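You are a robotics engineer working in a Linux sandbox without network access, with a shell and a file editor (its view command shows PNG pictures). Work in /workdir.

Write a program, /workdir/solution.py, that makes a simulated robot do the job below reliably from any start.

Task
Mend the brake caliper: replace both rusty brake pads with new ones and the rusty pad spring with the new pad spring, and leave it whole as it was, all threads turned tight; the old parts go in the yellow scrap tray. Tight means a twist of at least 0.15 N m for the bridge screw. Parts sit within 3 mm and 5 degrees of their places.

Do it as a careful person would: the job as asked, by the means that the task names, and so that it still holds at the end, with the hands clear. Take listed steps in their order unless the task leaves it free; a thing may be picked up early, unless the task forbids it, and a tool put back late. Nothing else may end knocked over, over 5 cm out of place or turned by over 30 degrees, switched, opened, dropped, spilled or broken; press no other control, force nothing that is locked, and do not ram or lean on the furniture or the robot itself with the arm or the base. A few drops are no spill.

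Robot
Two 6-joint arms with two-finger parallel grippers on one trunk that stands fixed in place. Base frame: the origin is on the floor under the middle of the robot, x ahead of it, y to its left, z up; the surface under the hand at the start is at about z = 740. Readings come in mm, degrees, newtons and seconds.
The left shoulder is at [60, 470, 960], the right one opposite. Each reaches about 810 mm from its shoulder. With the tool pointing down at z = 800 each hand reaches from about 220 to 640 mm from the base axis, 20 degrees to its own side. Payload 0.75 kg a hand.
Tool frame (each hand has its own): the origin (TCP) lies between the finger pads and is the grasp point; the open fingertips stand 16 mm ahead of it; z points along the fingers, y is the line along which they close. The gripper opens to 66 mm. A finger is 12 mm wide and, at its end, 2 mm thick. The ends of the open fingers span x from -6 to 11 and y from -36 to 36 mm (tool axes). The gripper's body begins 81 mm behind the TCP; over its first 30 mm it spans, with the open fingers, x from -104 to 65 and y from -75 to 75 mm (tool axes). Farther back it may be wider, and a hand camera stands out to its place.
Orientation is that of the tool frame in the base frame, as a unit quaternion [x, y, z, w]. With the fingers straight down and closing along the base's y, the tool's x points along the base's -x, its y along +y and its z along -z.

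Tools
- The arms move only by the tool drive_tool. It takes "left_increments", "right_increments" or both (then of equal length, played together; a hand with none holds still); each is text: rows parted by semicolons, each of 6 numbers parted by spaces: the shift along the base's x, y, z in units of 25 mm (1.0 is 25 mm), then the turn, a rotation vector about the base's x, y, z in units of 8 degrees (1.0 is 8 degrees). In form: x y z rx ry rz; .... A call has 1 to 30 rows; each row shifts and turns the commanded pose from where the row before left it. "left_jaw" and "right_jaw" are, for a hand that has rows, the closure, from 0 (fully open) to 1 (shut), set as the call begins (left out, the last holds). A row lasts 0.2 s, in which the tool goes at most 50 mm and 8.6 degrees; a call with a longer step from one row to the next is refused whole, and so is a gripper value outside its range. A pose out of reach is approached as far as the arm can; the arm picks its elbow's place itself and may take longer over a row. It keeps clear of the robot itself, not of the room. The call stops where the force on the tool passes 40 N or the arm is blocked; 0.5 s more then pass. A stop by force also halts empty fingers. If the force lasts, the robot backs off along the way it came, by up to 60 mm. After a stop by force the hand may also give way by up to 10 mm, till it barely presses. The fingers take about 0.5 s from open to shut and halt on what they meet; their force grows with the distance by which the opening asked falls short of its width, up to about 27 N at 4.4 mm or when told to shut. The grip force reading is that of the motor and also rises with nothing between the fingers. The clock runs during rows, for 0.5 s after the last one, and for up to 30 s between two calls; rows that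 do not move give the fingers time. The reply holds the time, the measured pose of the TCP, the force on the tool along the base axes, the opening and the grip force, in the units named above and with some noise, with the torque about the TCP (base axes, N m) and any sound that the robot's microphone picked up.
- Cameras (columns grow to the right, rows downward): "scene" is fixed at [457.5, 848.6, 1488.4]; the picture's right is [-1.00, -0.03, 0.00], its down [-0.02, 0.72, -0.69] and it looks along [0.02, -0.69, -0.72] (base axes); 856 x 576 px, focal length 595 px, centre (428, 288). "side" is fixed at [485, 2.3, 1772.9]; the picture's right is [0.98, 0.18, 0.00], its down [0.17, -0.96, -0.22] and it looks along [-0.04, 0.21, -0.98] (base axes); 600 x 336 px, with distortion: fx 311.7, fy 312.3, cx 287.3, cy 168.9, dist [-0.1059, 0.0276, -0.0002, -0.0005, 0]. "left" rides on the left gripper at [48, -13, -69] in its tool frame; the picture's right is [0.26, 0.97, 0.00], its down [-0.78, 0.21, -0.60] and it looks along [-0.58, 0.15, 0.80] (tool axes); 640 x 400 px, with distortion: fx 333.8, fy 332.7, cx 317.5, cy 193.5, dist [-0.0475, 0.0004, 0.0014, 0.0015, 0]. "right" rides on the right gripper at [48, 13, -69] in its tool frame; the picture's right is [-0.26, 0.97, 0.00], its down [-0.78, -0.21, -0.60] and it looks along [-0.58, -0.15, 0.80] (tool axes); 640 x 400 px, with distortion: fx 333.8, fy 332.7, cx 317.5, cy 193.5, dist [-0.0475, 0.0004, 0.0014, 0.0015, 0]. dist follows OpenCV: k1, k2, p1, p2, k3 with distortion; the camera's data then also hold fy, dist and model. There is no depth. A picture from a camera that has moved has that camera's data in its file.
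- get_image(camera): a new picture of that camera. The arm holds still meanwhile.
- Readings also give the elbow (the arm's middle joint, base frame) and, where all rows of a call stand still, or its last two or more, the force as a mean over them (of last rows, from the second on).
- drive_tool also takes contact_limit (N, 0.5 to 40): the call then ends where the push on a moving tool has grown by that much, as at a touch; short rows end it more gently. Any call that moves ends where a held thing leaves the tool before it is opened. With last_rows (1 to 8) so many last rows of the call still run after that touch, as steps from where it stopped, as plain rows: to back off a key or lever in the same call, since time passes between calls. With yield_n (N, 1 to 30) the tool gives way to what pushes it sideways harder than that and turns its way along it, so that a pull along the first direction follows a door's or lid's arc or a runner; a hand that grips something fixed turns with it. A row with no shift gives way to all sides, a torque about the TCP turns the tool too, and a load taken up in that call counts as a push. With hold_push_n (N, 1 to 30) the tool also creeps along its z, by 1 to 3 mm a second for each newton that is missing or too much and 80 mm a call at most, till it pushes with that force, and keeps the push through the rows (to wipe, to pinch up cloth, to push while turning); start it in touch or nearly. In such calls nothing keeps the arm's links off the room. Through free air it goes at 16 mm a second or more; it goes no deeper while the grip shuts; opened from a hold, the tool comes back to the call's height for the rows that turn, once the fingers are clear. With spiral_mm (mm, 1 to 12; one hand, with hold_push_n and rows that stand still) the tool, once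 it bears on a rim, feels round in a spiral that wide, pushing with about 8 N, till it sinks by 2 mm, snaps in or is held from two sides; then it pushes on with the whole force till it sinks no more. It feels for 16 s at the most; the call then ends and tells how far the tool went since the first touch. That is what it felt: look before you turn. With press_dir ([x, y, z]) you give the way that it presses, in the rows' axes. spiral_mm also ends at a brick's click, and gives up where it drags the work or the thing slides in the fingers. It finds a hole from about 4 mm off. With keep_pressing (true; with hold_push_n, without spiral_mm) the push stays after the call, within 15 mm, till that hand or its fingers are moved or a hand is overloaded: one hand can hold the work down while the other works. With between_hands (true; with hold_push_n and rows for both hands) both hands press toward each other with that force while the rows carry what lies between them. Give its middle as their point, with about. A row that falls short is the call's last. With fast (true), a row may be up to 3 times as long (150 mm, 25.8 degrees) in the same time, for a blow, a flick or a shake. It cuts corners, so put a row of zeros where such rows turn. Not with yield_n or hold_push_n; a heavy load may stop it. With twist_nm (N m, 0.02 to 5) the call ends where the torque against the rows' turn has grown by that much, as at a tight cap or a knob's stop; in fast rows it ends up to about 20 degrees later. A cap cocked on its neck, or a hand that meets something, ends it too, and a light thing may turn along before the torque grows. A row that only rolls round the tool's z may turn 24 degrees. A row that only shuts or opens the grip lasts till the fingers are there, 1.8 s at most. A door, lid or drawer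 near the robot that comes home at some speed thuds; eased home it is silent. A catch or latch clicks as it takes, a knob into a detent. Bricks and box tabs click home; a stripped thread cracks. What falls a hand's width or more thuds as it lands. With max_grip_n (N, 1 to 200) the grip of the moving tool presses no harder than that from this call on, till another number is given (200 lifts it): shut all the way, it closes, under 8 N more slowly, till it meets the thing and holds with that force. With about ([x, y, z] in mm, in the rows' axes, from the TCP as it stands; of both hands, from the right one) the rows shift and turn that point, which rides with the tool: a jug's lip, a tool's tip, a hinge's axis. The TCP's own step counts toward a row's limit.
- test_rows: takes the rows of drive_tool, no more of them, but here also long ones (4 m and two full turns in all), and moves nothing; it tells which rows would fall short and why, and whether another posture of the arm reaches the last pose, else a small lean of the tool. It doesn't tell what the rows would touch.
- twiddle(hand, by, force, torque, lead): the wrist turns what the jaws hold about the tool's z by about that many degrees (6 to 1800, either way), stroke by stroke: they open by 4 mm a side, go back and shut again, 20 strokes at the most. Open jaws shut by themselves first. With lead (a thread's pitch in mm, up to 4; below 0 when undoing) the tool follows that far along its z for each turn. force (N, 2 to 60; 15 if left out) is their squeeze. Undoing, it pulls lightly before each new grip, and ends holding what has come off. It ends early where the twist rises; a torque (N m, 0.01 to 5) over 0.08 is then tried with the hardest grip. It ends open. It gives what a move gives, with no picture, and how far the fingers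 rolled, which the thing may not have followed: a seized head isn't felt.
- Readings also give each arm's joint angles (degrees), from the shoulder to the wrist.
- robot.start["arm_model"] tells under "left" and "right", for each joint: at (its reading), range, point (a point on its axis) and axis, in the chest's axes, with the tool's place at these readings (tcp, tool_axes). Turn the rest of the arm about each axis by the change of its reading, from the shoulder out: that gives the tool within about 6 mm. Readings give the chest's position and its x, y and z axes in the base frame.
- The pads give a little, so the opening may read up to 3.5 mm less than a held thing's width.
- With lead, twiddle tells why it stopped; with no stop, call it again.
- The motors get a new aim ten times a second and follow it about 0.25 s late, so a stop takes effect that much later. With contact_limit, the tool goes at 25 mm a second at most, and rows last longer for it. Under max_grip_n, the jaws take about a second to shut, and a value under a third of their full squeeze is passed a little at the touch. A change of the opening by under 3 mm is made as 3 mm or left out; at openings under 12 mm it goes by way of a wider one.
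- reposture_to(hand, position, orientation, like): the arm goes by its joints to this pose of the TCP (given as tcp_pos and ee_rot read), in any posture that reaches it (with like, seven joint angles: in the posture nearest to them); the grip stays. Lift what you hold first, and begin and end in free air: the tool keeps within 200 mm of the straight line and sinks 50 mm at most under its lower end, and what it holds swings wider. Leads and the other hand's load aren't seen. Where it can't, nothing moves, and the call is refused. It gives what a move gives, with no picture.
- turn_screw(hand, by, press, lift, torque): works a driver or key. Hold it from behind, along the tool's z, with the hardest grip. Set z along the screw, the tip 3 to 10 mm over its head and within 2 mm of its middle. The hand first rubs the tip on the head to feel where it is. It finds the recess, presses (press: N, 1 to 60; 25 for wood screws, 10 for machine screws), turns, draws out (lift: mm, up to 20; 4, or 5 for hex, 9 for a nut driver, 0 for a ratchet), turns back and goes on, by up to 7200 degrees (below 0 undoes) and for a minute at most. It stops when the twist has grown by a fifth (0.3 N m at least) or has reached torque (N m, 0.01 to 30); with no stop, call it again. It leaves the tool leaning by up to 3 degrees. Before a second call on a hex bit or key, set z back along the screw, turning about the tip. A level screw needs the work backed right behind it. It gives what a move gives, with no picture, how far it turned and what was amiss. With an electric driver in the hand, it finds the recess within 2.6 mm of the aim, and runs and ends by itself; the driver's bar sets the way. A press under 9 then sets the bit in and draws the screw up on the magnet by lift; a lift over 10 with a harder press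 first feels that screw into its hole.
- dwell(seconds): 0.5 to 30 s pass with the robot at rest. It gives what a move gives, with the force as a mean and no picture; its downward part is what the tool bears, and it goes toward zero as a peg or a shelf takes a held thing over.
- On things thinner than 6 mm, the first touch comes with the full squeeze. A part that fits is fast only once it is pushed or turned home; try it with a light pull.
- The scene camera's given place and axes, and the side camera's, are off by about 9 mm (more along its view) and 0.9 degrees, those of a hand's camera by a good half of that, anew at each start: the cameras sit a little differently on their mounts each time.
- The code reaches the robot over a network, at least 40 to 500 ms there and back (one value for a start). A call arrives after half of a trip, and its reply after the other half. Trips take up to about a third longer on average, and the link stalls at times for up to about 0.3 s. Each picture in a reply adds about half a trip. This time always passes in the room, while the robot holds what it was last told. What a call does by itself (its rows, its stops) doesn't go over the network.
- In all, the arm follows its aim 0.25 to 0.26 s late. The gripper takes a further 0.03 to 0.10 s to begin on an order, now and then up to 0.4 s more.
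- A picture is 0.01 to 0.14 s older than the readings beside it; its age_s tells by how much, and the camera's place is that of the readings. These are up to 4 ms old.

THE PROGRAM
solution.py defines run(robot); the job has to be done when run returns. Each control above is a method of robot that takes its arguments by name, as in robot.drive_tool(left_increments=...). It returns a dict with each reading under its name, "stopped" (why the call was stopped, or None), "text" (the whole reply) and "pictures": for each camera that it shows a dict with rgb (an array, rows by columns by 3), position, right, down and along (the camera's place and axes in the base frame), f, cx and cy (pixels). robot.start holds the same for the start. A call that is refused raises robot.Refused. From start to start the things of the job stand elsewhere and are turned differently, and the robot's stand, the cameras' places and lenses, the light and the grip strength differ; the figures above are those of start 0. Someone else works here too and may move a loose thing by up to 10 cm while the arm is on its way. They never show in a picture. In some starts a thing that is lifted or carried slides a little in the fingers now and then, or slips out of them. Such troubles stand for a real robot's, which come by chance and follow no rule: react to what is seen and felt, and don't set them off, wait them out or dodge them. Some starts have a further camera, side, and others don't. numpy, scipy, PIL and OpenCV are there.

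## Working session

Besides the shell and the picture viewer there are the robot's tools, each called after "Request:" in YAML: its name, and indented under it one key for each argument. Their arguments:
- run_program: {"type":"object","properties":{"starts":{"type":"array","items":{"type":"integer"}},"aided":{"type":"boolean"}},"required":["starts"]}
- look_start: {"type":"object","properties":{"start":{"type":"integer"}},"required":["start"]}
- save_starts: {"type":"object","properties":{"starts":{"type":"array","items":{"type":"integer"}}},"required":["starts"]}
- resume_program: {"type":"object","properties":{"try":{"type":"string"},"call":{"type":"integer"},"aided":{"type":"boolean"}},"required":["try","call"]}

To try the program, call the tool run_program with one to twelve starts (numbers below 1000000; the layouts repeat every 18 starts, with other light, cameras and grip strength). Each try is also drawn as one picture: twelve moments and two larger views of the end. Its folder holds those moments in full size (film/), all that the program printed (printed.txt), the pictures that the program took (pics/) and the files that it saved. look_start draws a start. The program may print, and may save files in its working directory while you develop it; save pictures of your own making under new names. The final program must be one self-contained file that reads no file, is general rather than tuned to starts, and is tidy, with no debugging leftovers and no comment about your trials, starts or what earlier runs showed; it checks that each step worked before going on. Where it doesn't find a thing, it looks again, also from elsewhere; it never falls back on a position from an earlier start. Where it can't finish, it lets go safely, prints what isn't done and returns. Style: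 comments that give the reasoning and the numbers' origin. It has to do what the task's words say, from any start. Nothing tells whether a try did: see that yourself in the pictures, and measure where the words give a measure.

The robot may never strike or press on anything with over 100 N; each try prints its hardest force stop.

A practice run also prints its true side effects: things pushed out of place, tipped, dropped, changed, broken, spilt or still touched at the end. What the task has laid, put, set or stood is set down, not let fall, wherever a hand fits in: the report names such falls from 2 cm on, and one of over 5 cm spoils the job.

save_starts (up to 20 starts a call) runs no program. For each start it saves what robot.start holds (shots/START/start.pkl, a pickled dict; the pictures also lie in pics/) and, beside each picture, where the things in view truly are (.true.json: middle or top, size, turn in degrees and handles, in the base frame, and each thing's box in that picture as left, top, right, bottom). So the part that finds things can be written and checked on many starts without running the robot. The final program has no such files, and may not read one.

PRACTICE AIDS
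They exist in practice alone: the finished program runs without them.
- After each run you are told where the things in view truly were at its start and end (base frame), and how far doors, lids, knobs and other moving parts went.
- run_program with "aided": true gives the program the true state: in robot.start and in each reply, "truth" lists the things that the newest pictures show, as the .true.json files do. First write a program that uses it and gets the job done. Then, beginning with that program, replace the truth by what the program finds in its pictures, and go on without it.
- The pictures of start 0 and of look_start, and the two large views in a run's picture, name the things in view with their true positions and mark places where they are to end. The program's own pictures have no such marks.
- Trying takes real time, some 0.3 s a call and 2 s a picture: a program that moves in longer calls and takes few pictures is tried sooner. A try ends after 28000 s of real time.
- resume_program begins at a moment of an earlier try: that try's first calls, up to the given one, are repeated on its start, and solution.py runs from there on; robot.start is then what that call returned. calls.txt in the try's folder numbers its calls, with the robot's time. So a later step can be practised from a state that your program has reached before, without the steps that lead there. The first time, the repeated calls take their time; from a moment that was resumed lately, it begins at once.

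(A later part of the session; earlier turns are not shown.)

```bash
cd /workdir; ls; wc -l src/*.py *.py; cat src/a_geom.py src/b_shape.py src/c_parts.py
```

```text
__pycache__
an1.py
an2.py
an3.py
an4.py
an5.py
an6.py
build.sh
cal0.pkl
cal1.pkl
d3
dev.py
finger.pkl
kin.py
lg.py
lib0.py
m_boss.py
m_cal.py
m_cal2.py
m_finger.py
m_kin.py
m_rack.py
meas.py
mont.py
pics
plot.py
runs
s014.pkl
s015.pkl
s016.pkl
shots
shv.py
solution.py
src
start0
summ.py
v
x1.py
x2.py
x3.py
x4.py
x5.py
x_common.py
zoom.py
    99 src/a_geom.py
    74 src/b_shape.py
   104 src/c_parts.py
   205 src/d_see.py
   182 src/e_arm.py
   102 src/f_cell.py
    15 an1.py
    20 an2.py
    11 an3.py
    15 an4.py
     8 an5.py
    14 an6.py
    21 dev.py
     9 kin.py
     5 lg.py
    57 lib0.py
    14 m_boss.py
    44 m_cal.py
    48 m_cal2.py
    28 m_finger.py
    24 m_kin.py
    45 m_rack.py
    43 meas.py
    15 mont.py
    12 plot.py
     5 shv.py
   913 solution.py
    14 summ.py
    17 x1.py
    13 x2.py
    19 x3.py
    10 x4.py
    26 x5.py
   121 x_common.py
    13 zoom.py
  2365 total
import cv2
import numpy as np
from scipy.spatial import ConvexHull
from scipy.spatial.transform import Rotation

norm = np.linalg.norm
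EX, EY, EZ = np.eye(3)


# ---------------------------------------------------------------------------------------------
# Poses. A pose is a 4 x 4 matrix in mm. A small change of a pose is six numbers: a shift in mm
# and a rotation vector in degrees, both along the base axes, turning about a named point.
# ---------------------------------------------------------------------------------------------

def turn(vector):
    return Rotation.from_rotvec(vector, degrees=True).as_matrix()


def turn_of(matrix):
    return Rotation.from_matrix(matrix).as_rotvec(degrees=True)


def rot_x(angle):
    c, s = np.cos(np.radians(angle)), np.sin(np.radians(angle))
    return np.array([[1., 0, 0], [0, c, -s], [0, s, c]])


def rot_y(angle):
    c, s = np.cos(np.radians(angle)), np.sin(np.radians(angle))
    return np.array([[c, 0, s], [0, 1., 0], [-s, 0, c]])


def rot_z(angle):
    c, s = np.cos(np.radians(angle)), np.sin(np.radians(angle))
    return np.array([[c, -s, 0], [s, c, 0], [0, 0, 1.]])


def pose(position=(0, 0, 0), rotation=np.eye(3)):
    result = np.eye(4)
    result[:3, :3], result[:3, 3] = rotation, position
    return result


def inv(a):
    return pose(-a[:3, :3].T @ a[:3, 3], a[:3, :3].T)


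def carry(a, points):
    return np.asarray(points, float) @ a[:3, :3].T + a[:3, 3]


def shifted(a, shift):
    return pose(a[:3, 3] + shift, a[:3, :3])


def raised(a, height):
    return shifted(a, EZ * height)


def motion(change, about):
    """The pose that applies a change of six numbers about the given point."""
    rotation = turn(change[3:])
    return pose(about + change[:3] - rotation @ about, rotation)


def change_between(a, b, about=None):
    """The six numbers that take pose a to pose b, about a's origin unless a point is given."""
    about = a[:3, 3] if about is None else about
    step = b @ inv(a)
    return np.r_[carry(step, about) - about, turn_of(step[:3, :3])]


def unit(vector):
    return vector / norm(vector, axis=-1, keepdims=True)


def angle_between(a, b):
    return np.degrees(np.arccos(np.clip(unit(a) @ unit(b), -1, 1)))


def yaw_of(a):
    return np.degrees(np.arctan2(a[1, 0], a[0, 0]))


def wrapped(angle, period=360):
    return (angle + period / 2) % period - period / 2


def spread(mm, degrees):
    """Covariance of a change, from standard deviations (one number, or one for each axis)."""
    return np.diag(np.r_[np.ones(3) * mm, np.ones(3) * degrees] ** 2)


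def lever(offset):
    """Maps a change about one point to the same change about a point lying `offset` from it."""
    result = np.eye(6)
    result[:3, 3:] = np.radians(np.cross(offset, np.eye(3)))
    return result


# ---------------------------------------------------------------------------------------------
# Shapes. Every thing is a few convex solids, each of one paint.
# ---------------------------------------------------------------------------------------------

GREY, DARK, YELLOW, RED, RUST, BLUE, TEAL, GREEN = range(8)


class Solid:
    """A convex hull. `trust` weighs its outline in a fit; at 0 it only hides what lies behind."""

    def __init__(self, points, paint, trust=1.0):
        self.points, self.paint, self.trust = np.asarray(points, float), paint, trust
        hull = ConvexHull(self.points)
        _, first, face = np.unique(hull.equations.round(3) + 0.0, axis=0, return_index=True,
                                   return_inverse=True)
        self.planes, face = hull.equations[first], face.ravel()
        self.edges = [(*sorted(set(hull.simplices[i]) & set(hull.simplices[j])), face[i], face[j])
                      for i, near in enumerate(hull.neighbors) for j in near
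                      if i < j and face[i] != face[j]]


class Shape:
    """Solids that move as one, with points every 1.5 mm along their edges."""

    def __init__(self, solids):
        self.solids = solids
        self.planes = np.vstack([s.planes for s in solids])
        self.starts = np.cumsum([0] + [len(s.planes) for s in solids[:-1]])
        self.paints = np.array([s.paint for s in solids])
        self.corners = np.vstack([s.points for s in solids])
        rows = []
        for solid, start in zip(solids, self.starts):
            for a, b, face, other in solid.edges if solid.trust else []:
                a, b = solid.points[a], solid.points[b]
                count = int(np.ceil(norm(b - a) / 1.5))
                rows += [np.r_[a + (b - a) * (k + .5) / count, (b - a) / count, start + face,
                               start + other, solid.paint, solid.trust] for k in range(count)]
        rows = np.array(rows).reshape(-1, 10)
        self.spots, self.steps, self.trust = rows[:, :3], rows[:, 3:6], rows[:, 9]
        self.faces, self.spot_paint = rows[:, 6:8].astype(int), rows[:, 8].astype(int)

    def hit(self, origin, rays):
        """How far along each ray (in its own lengths) the shape begins, and the paint there."""
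        slope = (rays @ self.planes[:, :3].T).astype(np.float32)
        slope[slope == 0] = 1e-9
        reach = -(self.planes[:, :3] @ origin + self.planes[:, 3]).astype(np.float32) / slope
        enter = np.maximum.reduceat(np.where(slope < 0, reach, -np.inf), self.starts, axis=1)
        leave = np.minimum.reduceat(np.where(slope > 0, reach, np.inf), self.starts, axis=1)
        enter[(enter >= leave) | (leave <= 0)] = np.inf
        return enter.min(1), self.paints[enter.argmin(1)]

    def clearance(self, points):
        """A lower bound on each point's distance from the shape; below 0 inside it."""
        depth = points @ self.planes[:, :3].T + self.planes[:, 3]
        return np.maximum.reduceat(depth, self.starts, axis=1).min(1)


def box(xs, ys, zs):
    return np.array([[x, y, z] for x in xs for y in ys for z in zs], float)


def slab(half_x, half_y, radius, zs, middle=(0, 0), count=5):
    """Corner points of an upright prism over a rectangle with rounded corners."""
    arc = np.radians(np.linspace(0, 90, count))
    quarter = np.c_[half_x - radius + radius * np.cos(arc), half_y - radius + radius * np.sin(arc)]
    ring = np.vstack([quarter * (a, b) for a in (1, -1) for b in (1, -1)])
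    return np.array([[x + middle[0], y + middle[1], z]
                     for x, y in np.unique(ring.round(6), axis=0) for z in zs])


def disc(radius, zs, middle=(0, 0), count=6):
    return slab(radius, radius, radius, zs, middle, count)


# ---------------------------------------------------------------------------------------------
# The things of the job. Sizes are in mm, measured by fitting these solids to close pictures.
# Fixtures have their origin on the bench under their middle; loose parts as noted.
# ---------------------------------------------------------------------------------------------

BENCH = 740.        # height of the bench top, from the task
DECK = 96.          # the caliper's machined top face, over the bench
SCREW_SPAN = 56.    # each threaded hole lies this far along the caliper from its middle
PAD_SEAT = 18.5     # a seated pad's middle lies this far from the disc's middle plane
PAD_HEIGHT = 76.    # and this high over the bench

# Paint, then mean and deviation of colour_features() for it.
PAINTS = [(GREY, (-.1, 0, 0), (.3, .04, .07)), (DARK, (-1.3, 0, 0), (.35, .06, .08)),
          (YELLOW, (-.45, .17, -1.1), (.35, .08, .35)), (RED, (-.8, 1.0, -.5), (.3, .3, .2)),
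          (RUST, (-1., .35, -.4), (.35, .1, .14)), (BLUE, (-.6, -.55, .85), (.35, .2, .25)),
          (TEAL, (-.85, -.45, .35), (.3, .13, .1)), (GREEN, (-.6, -.7, -.2), (.3, .2, .12))]


def across(points):
    """Lays an upright prism along x: its outline then spans y and z."""
    return points[:, [2, 0, 1]]


def finger_solids(gap):
    """Both fingers at an opening, in the tool's axes: a wedge to the tip, and the bow behind it."""
    y = gap / 2
    wedge = np.vstack([box((-2, 8), (y, y + 1.7), [16]), box((-16.6, 16.1), (y + 4, y + 19.7), [-25])])
    bow = np.vstack([box((-17.5, 17), (y + 4, y + 21), [-23]), box((-22, 20), [y + 38], [-36]),
                     box((-36, 27), (y + 9, y + 42), [-80])])
    return [Solid(points * (1, side, 1), DARK, trust)
            for side in (1, -1) for points, trust in ((wedge, 1), (bow, 0))]


def caliper_shape():
    """Lengthwise along y. The window for the pads is 52 by 84; four pieces surround it."""
    face = slab(37.9, 67.7, 6.5, (DECK - .4, DECK - .2))
    body = np.vstack([slab(38, 67.8, 6.5, [DECK - .4]), slab(40.7, 70.5, 10, [DECK - 3.2]),
                      slab(41.7, 71.5, 10, (44, DECK - 6)), slab(38.7, 68.5, 10, [39])])
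    solids = [Solid(box((-61.7, 61.7), (-103.8, 103.8), (0, 9.7)), TEAL),
              Solid(box((-11, 11), (-72, 72), (9, 70)), GREY, 0)]
    for side in (1, -1):
        for points, paint, trust, back in ((face, GREY, 1, 0), (body, RED, .3, .3)):
            for axis, half in ((0, 26), (1, 42)):
                outer = points[side * points[:, axis] > 0]
                inner = outer.copy()
                inner[:, axis] = side * (half + back)
                solids.append(Solid(np.vstack([outer, inner]), paint, trust))
        solids += [Solid(box((side * 26, side * 26.3), (-42, 42), (40, DECK - .4)), DARK, 0),
                   Solid(box((-26, 26), (side * 42, side * 42.3), (40, DECK - .4)), DARK, 0),
                   Solid(np.vstack([box((-10, 10), [side * 60, side * 72], (9, 57)),
                                    box((-10, 10), [side * 90], (9, 35))]), GREY, 0),
                   Solid(disc(4, (DECK - 1, DECK - .1), (0, side * SCREW_SPAN)), DARK, 0)]
        for end in (1, -1):
            piston = np.vstack([disc(20.7, (side * 36, side * 52.2), (end * 21, 66), 4),
                                disc(17.7, [side * 55.2], (end * 21, 66), 4)])
            solids += [Solid(across(piston), RED, .2),
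                       Solid(across(disc(6.4, (side * 38, side * 50.4), (end * 58, 76), 3)), DARK, .1),
                       Solid(disc(5.3, (9.7, 14), (side * 49.3, end * 91.3), 3), GREY, .3)]
    return Shape(solids)


def rack_shape():
    """The rack of new pads; its two slots run along y."""
    return Shape([Solid(box((-42, 42), (-50, 50), (0, 19.5)), DARK),
                  Solid(box((-42, 42), (-66, 66), (0, 3)), DARK),
                  *(Solid(disc(5.3, (3, 8), (0, y), 3), GREY, .3) for y in (-58, 58))])


def key_shape():
    """The hex key in its block, about the key's shaft; the block runs along +y."""
    handle = np.vstack([slab(37.7, 8.7, 6, (100, 112)), slab(34.7, 4.7, 3, (96, 116))])
    return Shape([Solid(box((-14, 14), (-16, 114), (0, 34.5)), GREY, 0),
                  Solid(box((-14, 14), (-32, 130), (0, 8)), GREY, 0),
                  Solid(disc(3.2, (34, 90), count=3), DARK), Solid(handle, GREEN),
                  Solid(disc(6, (83.5, 98), count=3), GREEN, .2),
                  *(Solid(disc(4.6, (34.4, 34.6), (0, y)), DARK) for y in (62, 98))])


def pad_shape(plate, lining):
    """Origin in the middle of its 14 x 82 x 64 box; the lining faces +x, the tab is on top."""
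    return Shape([Solid(across(slab(41, 22.9, 4.2, (-7, -2.3), (0, -9.1), 4)), plate),
                  Solid(across(slab(13.9, 15.9, 4.5, (-7, -2.3), (0, 15.9), 4)), plate),
                  Solid(across(slab(38.5, 22, 4, (-2.3, 6.8), (0, -9), 4)), lining, .15)])


def bridge_shape():
    """Origin between its feet, level with their soles; lengthwise along y."""
    bar = np.vstack([slab(13.05, 69.2, 13, (9, 15), count=7), slab(12, 68.2, 12, (8, 16), count=7)])
    return Shape([Solid(bar, YELLOW),
                  *(Solid(disc(11.9, (0, 8.5), (0, y)), YELLOW) for y in (-SCREW_SPAN, SCREW_SPAN))])


def screw_shape():
    """Origin under the head, 13 wide and 8 high; the M8 shank reaches 25 down from there."""
    return Shape([Solid(np.vstack([disc(6.5, (0, 7.5)), disc(5.9, [8.1])]), DARK),
                  Solid(disc(3.9, (-25, 0), count=4), DARK)])


def spring_shape(paint):
    """Origin under its middle; two flat wings along y and a hump between them."""
    return Shape([Solid(box((-19, 19), (-40, 40), (0, 1)), paint),
                  Solid(box((-19, 19), (-8, 8), (1, 13)), paint)])
```

```bash
cd /workdir; cat src/d_see.py
```

```text
# ---------------------------------------------------------------------------------------------
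# Pictures, and fitting shapes to them.
# ---------------------------------------------------------------------------------------------

def colour_features(rgb):
    """Log brightness, red-green and blue-yellow, all relative to the picture's light greys."""
    some = rgb[::4, ::4].reshape(-1, 3) + 8
    light = some.mean(1)
    grey = (np.ptp(np.log(some), axis=1) < .33) & (light > .62 * np.percentile(light, 95))
    white = np.median(some[grey], axis=0) if grey.sum() > 100 else np.full(3, 170.)
    red, green, blue = np.moveaxis(np.log(rgb / white.astype(np.float32) + .06), 2, 0)
    return np.dstack([(red + green + blue) / 3, red - green, blue - (red + green) / 2])


class Picture:
    def __init__(self, data):
        self.rgb = np.asarray(data["rgb"], np.float32)
        self.size = np.array(self.rgb.shape[1::-1])
        axes = np.array([data["right"], data["down"], data["along"]], float).T
        self.given = pose(data["position"], Rotation.from_matrix(axes).as_matrix())
        self.focal = np.array([data["f"], data.get("fy", data["f"])], float)
        self.centre = np.array([data["cx"], data["cy"]], float)
        self.dist = np.array(data.get("dist", np.zeros(5)), float)
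        self.features = colour_features(cv2.GaussianBlur(self.rgb, (0, 0), .7))
        odds = np.zeros((len(set(row[0] for row in PAINTS)), *self.rgb.shape[:2]), np.float32)
        for paint, mean, deviation in PAINTS:
            miss = (((self.features - np.float32(mean)) / np.float32(deviation)) ** 2).sum(2)
            odds[paint] += (1 + miss / 6) ** -4.5 / np.prod(deviation)
        self.paint = odds / odds.sum(0)

    def _bend(self, flat):
        k1, k2, p1, p2, k3 = self.dist
        x, y = flat[..., 0], flat[..., 1]
        r2 = np.minimum(x * x + y * y, 2.2)
        gain = 1 + r2 * (k1 + r2 * (k2 + r2 * k3))
        return np.stack([x * gain + 2 * p1 * x * y + p2 * (r2 + 2 * x * x),
                         y * gain + 2 * p2 * x * y + p1 * (r2 + 2 * y * y)], -1)

    def pixels(self, points):
        """Where points given in the camera's own axes show."""
        flat = points[..., :2] / np.maximum(points[..., 2:], 5.)
        return self._bend(np.clip(flat, -4, 4)) * self.focal + self.centre

    def rays(self, pixels):
        """Sight lines through pixels, in the camera's own axes and of depth 1."""
        aim = (np.asarray(pixels, float) - self.centre) / self.focal
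        flat = aim.copy()
        for _ in range(5):
            flat += aim - self._bend(flat)
        return np.concatenate([flat, np.ones_like(flat[..., :1])], -1)

    def shows(self, pixels, margin=3):
        return ((pixels >= margin) & (pixels <= self.size - 1 - margin)).all(-1)


def sample(image, pixels):
    pixels = pixels.astype(np.float32)
    return cv2.remap(image, pixels[..., 0], pixels[..., 1], cv2.INTER_LINEAR,
                     borderMode=cv2.BORDER_REPLICATE)


def first_hit(camera, rays, things):
    """Depth and paint of the nearest thing along sight lines; the bench counts as grey."""
    depth, paint = np.full(len(rays), np.inf), np.full(len(rays), GREY)
    for shape, place in things:
        local = inv(place) @ camera
        reach, colour = shape.hit(local[:3, 3], rays @ local[:3, :3].T)
        paint = np.where(reach < depth, colour, paint)
        depth = np.minimum(depth, reach)
    return depth, paint


class Outline:
    """The points where some things' silhouettes should part two paints in a picture."""

    def __init__(self, picture, camera, things, others=(), margin=3, most=420, side=2.5):
        parts = []
        for shape, place in things:
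            facing = shape.planes @ np.r_[carry(inv(place), camera[:3, 3]), 1] > 0
            rim = facing[shape.faces[:, 0]] != facing[shape.faces[:, 1]]
            outward = shape.planes[shape.faces[rim], :3].sum(1)
            parts.append((carry(place, shape.spots[rim]), shape.steps[rim] @ place[:3, :3].T,
                          outward @ place[:3, :3].T, shape.spot_paint[rim], shape.trust[rim]))
        points, steps, outward, paint, trust = (np.concatenate(x) for x in zip(*parts))
        view = inv(camera)
        local = carry(view, points)
        pixels = picture.pixels(local)
        along = picture.pixels(carry(view, points + .1 * steps)) - pixels
        length = 10 * norm(along, axis=1) * picture.shows(pixels, margin) * (local[:, 2] > 15)
        # One point for about every 3 px of outline, so that near and far edges count alike.
        marks = np.cumsum(length) // max(3., length.sum() / (2 * most))
        keep = np.flatnonzero(np.diff(marks, prepend=0) > 0)
        points, outward, paint, trust, local, pixels, along = (
            x[keep] for x in (points, outward, paint, trust, local, pixels, along))
        normals = unit(along[:, ::-1] * (1, -1))
        out = picture.pixels(carry(view, points + .01 * outward)) - pixels
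        normals *= np.where((out * normals).sum(1) < 0, -1, 1)[:, None]
        probes = np.vstack([pixels + k * normals for k in (-.5, -side, .7, side)])
        depth, seen = first_hit(camera, picture.rays(probes), [*things, *others])
        depth, seen = depth.reshape(4, -1), seen.reshape(4, -1)
        keep = ((depth[0] > local[:, 2] - 2.5) & (seen[0] == paint) & (seen[1] == paint)
                & (seen[2] == seen[3]) & (seen[3] != paint))
        self.points, self.pixels, self.normals = points[keep], pixels[keep], normals[keep]
        self.inner, self.outer, self.trust = paint[keep], seen[3][keep], trust[keep]
        self.picture, self.view = picture, view

    def only(self, keep):
        for name in ("points", "pixels", "normals", "inner", "outer", "trust"):
            setattr(self, name, getattr(self, name)[keep])
        return self

    def slopes(self, about):
        """Pixels of travel of each point for each of the six numbers of a change."""
        moved = [carry(self.view @ motion(.01 * change, about), self.points) for change in np.eye(6)]
        return np.moveaxis(self.picture.pixels(np.array(moved)) - self.pixels, 0, 2) * 100

    def edges(self, reach):
        """Along each normal: offsets of colour steps, and how well each suits the two paints."""
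        offsets = np.arange(-reach - 3, reach + 3.1, .5)
        line = self.pixels[:, None] + offsets[:, None] * self.normals[:, None]
        along = self.normals[:, None, ::-1] * (1, -1)
        colours = sum(sample(self.picture.rgb, line + k * along) for k in (-1, 0, 1)) / 3
        lead = np.zeros(line.shape[:2])
        for paint in set(self.inner) | set(self.outer):
            sign = 1. * (self.inner == paint) - .5 * (self.outer == paint)
            lead += sign[:, None] * sample(self.picture.paint[paint], line)
        count = len(offsets) - 12
        suits = sum(lead[:, k:k + count] - lead[:, 12 - k:12 - k + count] for k in (0, 1, 2, 3)) / 4
        slope = sum(colours[:, 6 + k:6 + k + count] - colours[:, 6 - k:6 - k + count] for k in (1, 2))
        slope = norm(slope, axis=2)
        before, here, after = slope[:, :-2], slope[:, 1:-1], slope[:, 2:]
        peak = (here > before) & (here >= after) & self.picture.shows(line[:, 7:-7], 2)
        fine = .25 * (before - after) / np.minimum(before - 2 * here + after, -1e-6)
        worth = np.clip(suits[:, 1:-1], 0, 1) * (here / slope.max(1, keepdims=True).clip(12)) ** .5
        return offsets[7:-7] + np.clip(fine, -.25, .25), peak * worth


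class Fit:
    """A fitted motion of the things (base frame), its covariance and how much outline agreed."""

    def __init__(self, step, covariance=None, count=0, share=0.):
        self.step, self.covariance, self.count, self.share = step, covariance, count, share

    def good(self, count=40, share=.6):
        return self.count >= count and self.share >= share


def rough_search(picture, camera, things, others, covariance, about, rng):
    """A change within the covariance under which the outline parts the right paints best."""
    line = Outline(picture, camera, things, margin=-70, most=200, side=4)
    if len(line.points) < 10:
        return np.zeros(6)
    width, height = picture.size
    grid = np.stack(np.meshgrid(np.arange(2, width, 4), np.arange(2, height, 4)), -1)
    free = np.isinf(first_hit(camera, picture.rays(grid.reshape(-1, 2)), others)[0])
    free = np.pad(free.reshape(grid.shape[:2]), 1)
    slopes, root = line.slopes(about), np.linalg.cholesky(covariance)
    mean, scatter = np.zeros(6), 1.3 * np.eye(6)
    for blur, tries in ((4, 3000), (3, 1000), (2.5, 600), (2, 600), (1.5, 400), (1.5, 400)):
        paints = np.array([cv2.GaussianBlur(p, (0, 0), blur) for p in picture.paint])
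        draws = mean + rng.standard_normal((tries, 6)) @ scatter.T
        pixels = line.pixels + np.tensordot(draws @ root.T, slopes, (1, 2))
        score, valid = 0, True
        for sign in (-1, 1):
            at = pixels + sign * (blur + 1) * line.normals
            x, y = np.rint(at[..., 0]).astype(int), np.rint(at[..., 1]).astype(int)
            valid &= free[(y // 4 + 1).clip(0, free.shape[0] - 1), (x // 4 + 1).clip(0, free.shape[1] - 1)]
            x, y = x.clip(0, width - 1), y.clip(0, height - 1)
            score = score - sign * (paints[line.inner, y, x] - .5 * paints[line.outer, y, x])
        score = (score * valid).sum(1) - .4 * (draws ** 2).sum(1)
        best = draws[np.argsort(-score)[:25]]
        mean = best[:10].mean(0)
        scatter = np.linalg.cholesky(np.cov(best.T) + .1 * scatter @ scatter.T)
    return root @ best[0]


def fit(picture, camera, things, others, covariance, about, search=False, edges=Outline.edges):
    """Moves `things` as one, within the covariance (about a point), onto their outline."""
    stiffness, change = np.linalg.inv(covariance), np.zeros(6)
    if search:
        change = rough_search(picture, camera, things, others, covariance, about,
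                              np.random.default_rng(int(search)))
    for reach, widths in ((12, (6, 5, 4, 3, 2.5)), (6, (3, 2.2, 1.6, 1.2)), (4, (1.2, .9, .7, .7))):
        step = motion(change, about)
        line = Outline(picture, camera, [(shape, step @ place) for shape, place in things], others)
        if len(line.points) < 8:
            return Fit(np.eye(4))
        offsets, worth = edges(line, reach)
        slopes = (line.normals[:, :, None] * line.slopes(about + change[:3])).sum(1)
        more = np.zeros(6)
        for width in widths:
            miss = offsets - (slopes @ more)[:, None]
            odds = worth * np.exp(-.5 * (miss / width) ** 2)
            total = odds.sum(1)
            aim = (odds * offsets).sum(1) / (total + 1e-9)
            # Neighbouring points share their errors: about eight of them count as one.
            weight = line.trust * total / (total + .12) / (8 * (.7 * width) ** 2)
            known = stiffness + slopes.T @ (weight[:, None] * slopes)
            more = np.linalg.solve(known, slopes.T @ (weight * aim) - stiffness @ change)
        change = change + more
    agreed = ((abs(offsets - (slopes @ more)[:, None]) < 1.2) & (worth > .2)).any(1)
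    return Fit(motion(change, about), np.linalg.inv(known), int(agreed.sum()),
               float(np.average(agreed, weights=line.trust)))
```

```bash
cd /workdir; cat src/e_arm.py src/f_cell.py
```

```text
# ---------------------------------------------------------------------------------------------
# The arms. Joint angles here: azimuth, upper arm from upright, elbow bend, forearm roll, wrist
# bend, tool roll. All zero is the arm stretched straight up.
# ---------------------------------------------------------------------------------------------

DOWN = np.diag([-1., 1, -1])        # fingers straight down, closing along the base's y
TIP = np.array([2., 0, 16])         # between the fingertips, in the tool's axes
FULL_GAP = 66.
# The ranges of robot.start["arm_model"] in these angles, less a margin for sag. The elbow keeps
# 17 degrees of bend, since a stretched arm cannot correct its reach.
LOWEST = np.array([-170, -85, 17, -165, 12, -168.])
HIGHEST = np.array([170, 78.5, 160, 165, 121, 168.])
# Half of the band in which each joint's friction holds it still, from reversing small steps.
FRICTION = np.array([.15, .8, .42, .15, .2, .15])
# Where the middle of that band lies, since the arm sags, and by how much this may differ.
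SAG, SAG_RANGE = np.array([[0, -.8, -.55, 0, 0, 0], [.3, .9, .8, .4, .5, .4]])
PARKED = np.array([0, -20, 115, 0, 85, 0.])
STILL = "0 0 0 0 0 0"


class Trouble(Exception):
    """A step did not work."""


class Arm:
    """One arm: its kinematics, its calibration and moves that land where they are meant to."""

    def __init__(self, robot, side):
        self.robot, self.side = robot, side
        model = robot.start["arm_model"][side]
        points = np.array(model["point"])
        self.shoulder = points[1] + np.round(robot.start["chest position"])
        self.links = [norm(b - a) for a, b in
                      ((points[1], points[3]), (points[3], points[5]), (points[5], model["tcp"]))]
        self.sag, self.held, self.adrift, self.touching = SAG, None, True, False
        self.joints = self.aim = self.inverse(self.reading(robot.start))
        self.note(robot.start)
        self.mount = inv(self.reading(robot.start)) @ Picture(robot.start["pictures"][side]).given
        # Joint offsets (6), shoulder shift (3), sag of shoulder and elbow (2), camera mount (6),
        # and what is left over near the posture of the last picture (6).
        self.errors, self.seen_at = np.zeros(23), self.joints

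    def reading(self, reply):
        return pose(reply[self.side + "_tcp_pos"],
                    Rotation.from_quat(reply[self.side + "_ee_rot"]).as_matrix())

    def chain(self, q):
        """Elbow, wrist and the tool's pose, as the motors would report them."""
        base = rot_z(q[0])
        upper, fore = base @ rot_y(q[1]), base @ rot_y(q[1] + q[2])
        tool = fore @ rot_z(q[3]) @ rot_y(q[4]) @ rot_z(q[5])
        elbow = self.shoulder + self.links[0] * upper[:, 2]
        wrist = elbow + self.links[1] * fore[:, 2]
        return elbow, wrist, pose(wrist + self.links[2] * tool[:, 2], tool)

    def forward(self, q):
        return self.chain(q)[2]

    def inverse(self, tool):
        """Joints for a reported pose, elbow up; beyond reach, the elbow comes out straight."""
        upper, fore, hand = self.links
        wrist = tool[:3, 3] - hand * tool[:3, 2] - self.shoulder
        far = norm(wrist)
        angles = np.degrees(np.arccos(np.clip(
            [wrist[2] / far, (far ** 2 + upper ** 2 - fore ** 2) / (2 * upper * far),
             (far ** 2 - upper ** 2 - fore ** 2) / (2 * upper * fore)], -1, 1)))
        q = [np.degrees(np.arctan2(wrist[1], wrist[0])), angles[0] - angles[1], angles[2]]
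        m = (rot_z(q[0]) @ rot_y(q[1] + q[2])).T @ tool[:3, :3]
        return np.r_[q, np.degrees([np.arctan2(m[1, 2], m[0, 2]), np.arccos(np.clip(m[2, 2], -1, 1)),
                                    np.arctan2(m[2, 1], -m[2, 0])])]

    def nearness(self, q):
        return np.exp(-.5 * np.sum(((q - self.seen_at) / (15, 15, 25, 25, 25, 80)) ** 2))

    def tool(self, q=None, errors=None):
        """The true pose of the tool at these joint readings."""
        q = self.joints if q is None else q
        errors = self.errors if errors is None else errors
        bent = q + errors[:6]
        bent[1:3] += errors[9:11] * (np.sin(np.radians([q[1], q[1] + q[2]])) - (.75, 1))
        tool = shifted(self.forward(bent), errors[6:9])
        return motion(errors[17:] * self.nearness(q), tool[:3, 3]) @ tool

    def camera(self, q=None, errors=None):
        errors = self.errors if errors is None else errors
        return self.tool(q, errors) @ motion(errors[11:17], TIP) @ self.mount

    def joints_for(self, tool):
        """The readings at which the tool truly has this pose; None if the arm cannot take it."""
        q = self.inverse(shifted(tool, -self.errors[6:9])) - self.errors[:6]
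        for _ in range(2):
            q = self.inverse(tool @ inv(self.tool(q)) @ self.forward(q))
        return q if np.all((q >= LOWEST) & (q <= HIGHEST)) else None

    def note(self, reply):
        self.reply = reply
        self.gap = reply[self.side + "_finger_gap"]
        self.joints = self.inverse(self.reading(reply))

    def anchor(self):
        """Rows are steps from the robot's own command; this sets that command to a known pose."""
        aim = self.forward(self.aim)
        try:
            self.note(self.robot.reposture_to(
                hand=self.side, position=aim[:3, 3].tolist(), like=self.reply[self.side + "_joint angles"],
                orientation=Rotation.from_matrix(aim[:3, :3]).as_quat().tolist()))
            self.adrift = bool(self.reply["stopped"])
        except self.robot.Refused:
            self.adrift = True

    def drive(self, aims, jaw=None, wait=0, rest=0, **options):
        """Plays joint aims, one a row. Returns the reason if the robot stopped the call."""
        poses, rows = [self.forward(q) for q in (self.aim, *aims)], []
        for a, b in zip(poses, poses[1:]):
            row = change_between(a, b) / (25, 25, 25, 8, 8, 8)
            parts = int(max(norm(row[:3]) / 1.95, norm(row[3:]) / 1.07)) + 1
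            rows += [" ".join("%.6f" % x for x in row / parts)] * parts
        rows = [STILL] * wait + rows + [STILL] * rest
        if jaw is not None:
            options[self.side + "_jaw"] = float(np.clip(jaw, 0, 1))
        for first in range(0, len(rows), 30):
            options[self.side + "_increments"] = ";".join(rows[first:first + 30])
            reply = self.robot.drive_tool(**options)
            self.note(reply)
            stopped = reply["stopped"] or ("out of reach" in reply["text"] and "out of reach")
            if stopped:
                self.aim = self.joints + self.sag
                self.anchor()
                return stopped
        if len(aims):
            self.aim = aims[-1]

    def follow(self, path, touching=False, **options):
        """Moves the joints along a path, the aims leading each joint by its sag and friction."""
        lead, band = self.aim - self.joints, 1.3 * FRICTION
        if not (self.touching or self.adrift):
            self.sag = np.clip(self.sag, lead - band, lead + band).clip(SAG - SAG_RANGE, SAG + SAG_RANGE)
        aims, slack, last = [], np.clip(lead - self.sag, -band, band), self.joints
        for q in path:
            step = q - last
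            wanted = np.sign(step) * np.maximum(FRICTION, np.sign(step) * slack)
            slack = slack + (wanted - slack) * np.clip(abs(step) / .08, 0, 1)
            aims.append(q + self.sag + slack)
            last = q
        self.touching = touching
        return self.drive(aims, **options)

    def line(self, target, pace=15., start=None):
        """Joints along the straight way to a pose, `pace` mm and at most 5 degrees apart."""
        start = self.tool() if start is None else start
        change = change_between(start, target)
        count = int(max(norm(change[:3]) / pace, norm(change[3:]) / 5)) + 1
        path = [self.joints_for(motion(change * (k + 1) / count, start[:3, 3]) @ start)
                for k in range(count)]
        if any(q is None for q in path):
            raise Trouble("the %s arm cannot reach %s" % (self.side, target[:3, 3].round()))
        return path

    def sweep(self, q, start=None):
        """Joints along the even way to q, in steps that keep a row under its limits."""
        start = self.joints if start is None else start
        count = int(abs(q - start) @ (1.2, 1.2, 1, 1, 1, 1) / 6.5) + 1
        return [start + (q - start) * (k + 1) / count for k in range(count)]

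    def miss(self, target, point=TIP):
        """How far a point of the tool is from where the target pose puts it, and the turn left."""
        tool = self.tool()
        return change_between(tool, target, carry(tool, point))

    def settle(self, target, sideways=.6, upright=1., point=TIP, tries=8):
        """Nudges the tool in free air until it is at the pose; friction leaves it short at first."""
        for _ in range(tries):
            miss, tool = self.miss(target, point), self.tool()
            if norm(miss[:2]) < sideways and abs(miss[2]) < upright and norm(miss[3:]) < 1.2:
                return True
            miss[3:] *= norm(miss[3:]) > 1
            self.follow(self.line(motion(miss, carry(tool, point)) @ tool))
        return False

    def open_to(self, gap, **options):
        return self.drive([], jaw=1 - gap / FULL_GAP, rest=1, **options)

# ---------------------------------------------------------------------------------------------
# What the program believes about the work cell, and how pictures correct it.
# ---------------------------------------------------------------------------------------------

# Deviations of Arm.errors before any picture: the task's figures for the joints and the camera's
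# mount, and what such a model leaves unexplained (0.4 mm, 0.15 degrees).
ARM_DOUBT = np.r_[1.2, 1.2, 1.5, 3, 3, 3, 4, 4, 3, .7, .7, 6, 4, 6, .4, .4, .4, .4, .4, .4, .15, .15, .15]


class Thing:
    """A shape at a place. While an arm holds it, `place` is in that tool's axes."""

    def __init__(self, name, shape, place=None):
        self.name, self.shape, self.place, self.arm = name, shape, place, None

    def now(self):
        return self.arm.tool() @ self.place if self.arm else self.place


class Cell:
    """A Kalman filter over both arms' errors and the fixtures' places (x, y, yaw)."""

    def __init__(self, robot):
        self.robot = robot
        self.arms = [Arm(robot, side) for side in ("left", "right")]
        self.caliper, self.rack, self.key = self.fixtures = [
            Thing("caliper", caliper_shape()), Thing("rack", rack_shape()), Thing("hex key", key_shape())]
        self.parts = []
        self.state = np.zeros(46 + 9)
        self.doubt = np.diag(np.r_[ARM_DOUBT, ARM_DOUBT, np.tile([12, 12, 3], 3)] ** 2)
        for k, arm in enumerate(self.arms):
            arm.span = slice(23 * k, 23 * k + 23)
            arm.errors = self.state[arm.span]
        for k, fixture in enumerate(self.fixtures):
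            fixture.span = slice(46 + 3 * k, 49 + 3 * k)

    def fixture_place(self, fixture, state):
        x, y, yaw = state[fixture.span]
        return pose((x, y, BENCH), rot_z(yaw))

    def put(self, fixture, x, y, yaw):
        self.state[fixture.span] = x, y, yaw
        fixture.place = self.fixture_place(fixture, self.state)

    def scenery(self, arm, without=()):
        """Everything that the arm's camera may see, its own fingers included."""
        return [(Shape(finger_solids(round(arm.gap, 1))), arm.tool())] + [
            (thing.shape, thing.now()) for thing in self.fixtures + self.parts
            if thing.place is not None and thing not in without]

    def snap(self, arm):
        """A picture from the hand; the arm's left-over error is carried on to this posture."""
        picture = Picture(self.robot.get_image(camera=arm.side)["pictures"][arm.side])
        arm.joints = arm.inverse(picture.given @ inv(arm.mount))
        kept, local = arm.nearness(arm.joints) * .95, np.arange(arm.span.stop - 6, arm.span.stop)
        self.state[local] *= kept
        self.doubt[local] *= kept
        self.doubt[:, local] *= kept
        self.doubt[local, local] += (1 - kept ** 2) * ARM_DOUBT[-6:] ** 2
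        arm.seen_at = arm.joints
        return picture

    def learn(self, picture, arm, shapes, others, place_of, about, count=40):
        """Fits shapes whose place in the base frame is place_of(state), and corrects the state."""
        camera, place = arm.camera(), place_of(self.state)

        def apparent(state):
            return camera @ inv(arm.camera(errors=state[arm.span])) @ place_of(state)

        slopes = np.array([change_between(place, apparent(self.state + .01 * nudge), about)
                           for nudge in np.eye(len(self.state))]).T * 100
        expected = slopes @ self.doubt @ slopes.T + spread(.1, .05)
        distance = norm(about - camera[:3, 3])
        unsure = np.sqrt(np.trace(expected[:3, :3])) * picture.focal[0] / distance > 5
        result = fit(picture, camera, shapes, others, expected, about, search=unsure)
        change = change_between(np.eye(4), result.step, about)
        if not result.good(count) or change @ np.linalg.solve(expected, change) > 60:
            return False
        gain = self.doubt @ slopes.T @ np.linalg.inv(expected)
        self.state += gain @ change
        self.doubt -= gain @ (expected - result.covariance) @ gain.T
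        for fixture in self.fixtures:
            if fixture.place is not None:
                old, fixture.place = fixture.place, self.fixture_place(fixture, self.state)
                for part in self.parts:
                    if part.place is not None and getattr(part, "rests_on", None) is fixture:
                        part.place = fixture.place @ inv(old) @ part.place
        return True

    def learn_fingers(self, picture, arm):
        """The fingers' outline tells how the camera sits on its mount."""
        return self.learn(picture, arm, self.scenery(arm)[:1], [],
                          lambda state: arm.tool(errors=state[arm.span]), carry(arm.tool(), TIP))

    def learn_fixture(self, picture, arm, fixture, along=()):
        """A fixture's outline, with that of the parts `along`, tells where the hand truly is."""
        shapes = [(thing.shape, thing.place) for thing in (fixture, *along)]
        about = carry(fixture.place, (0, 0, fixture.shape.corners[:, 2].max()))
        return self.learn(picture, arm, shapes, self.scenery(arm, (fixture, *along)),
                          lambda state: self.fixture_place(fixture, state), about)
```

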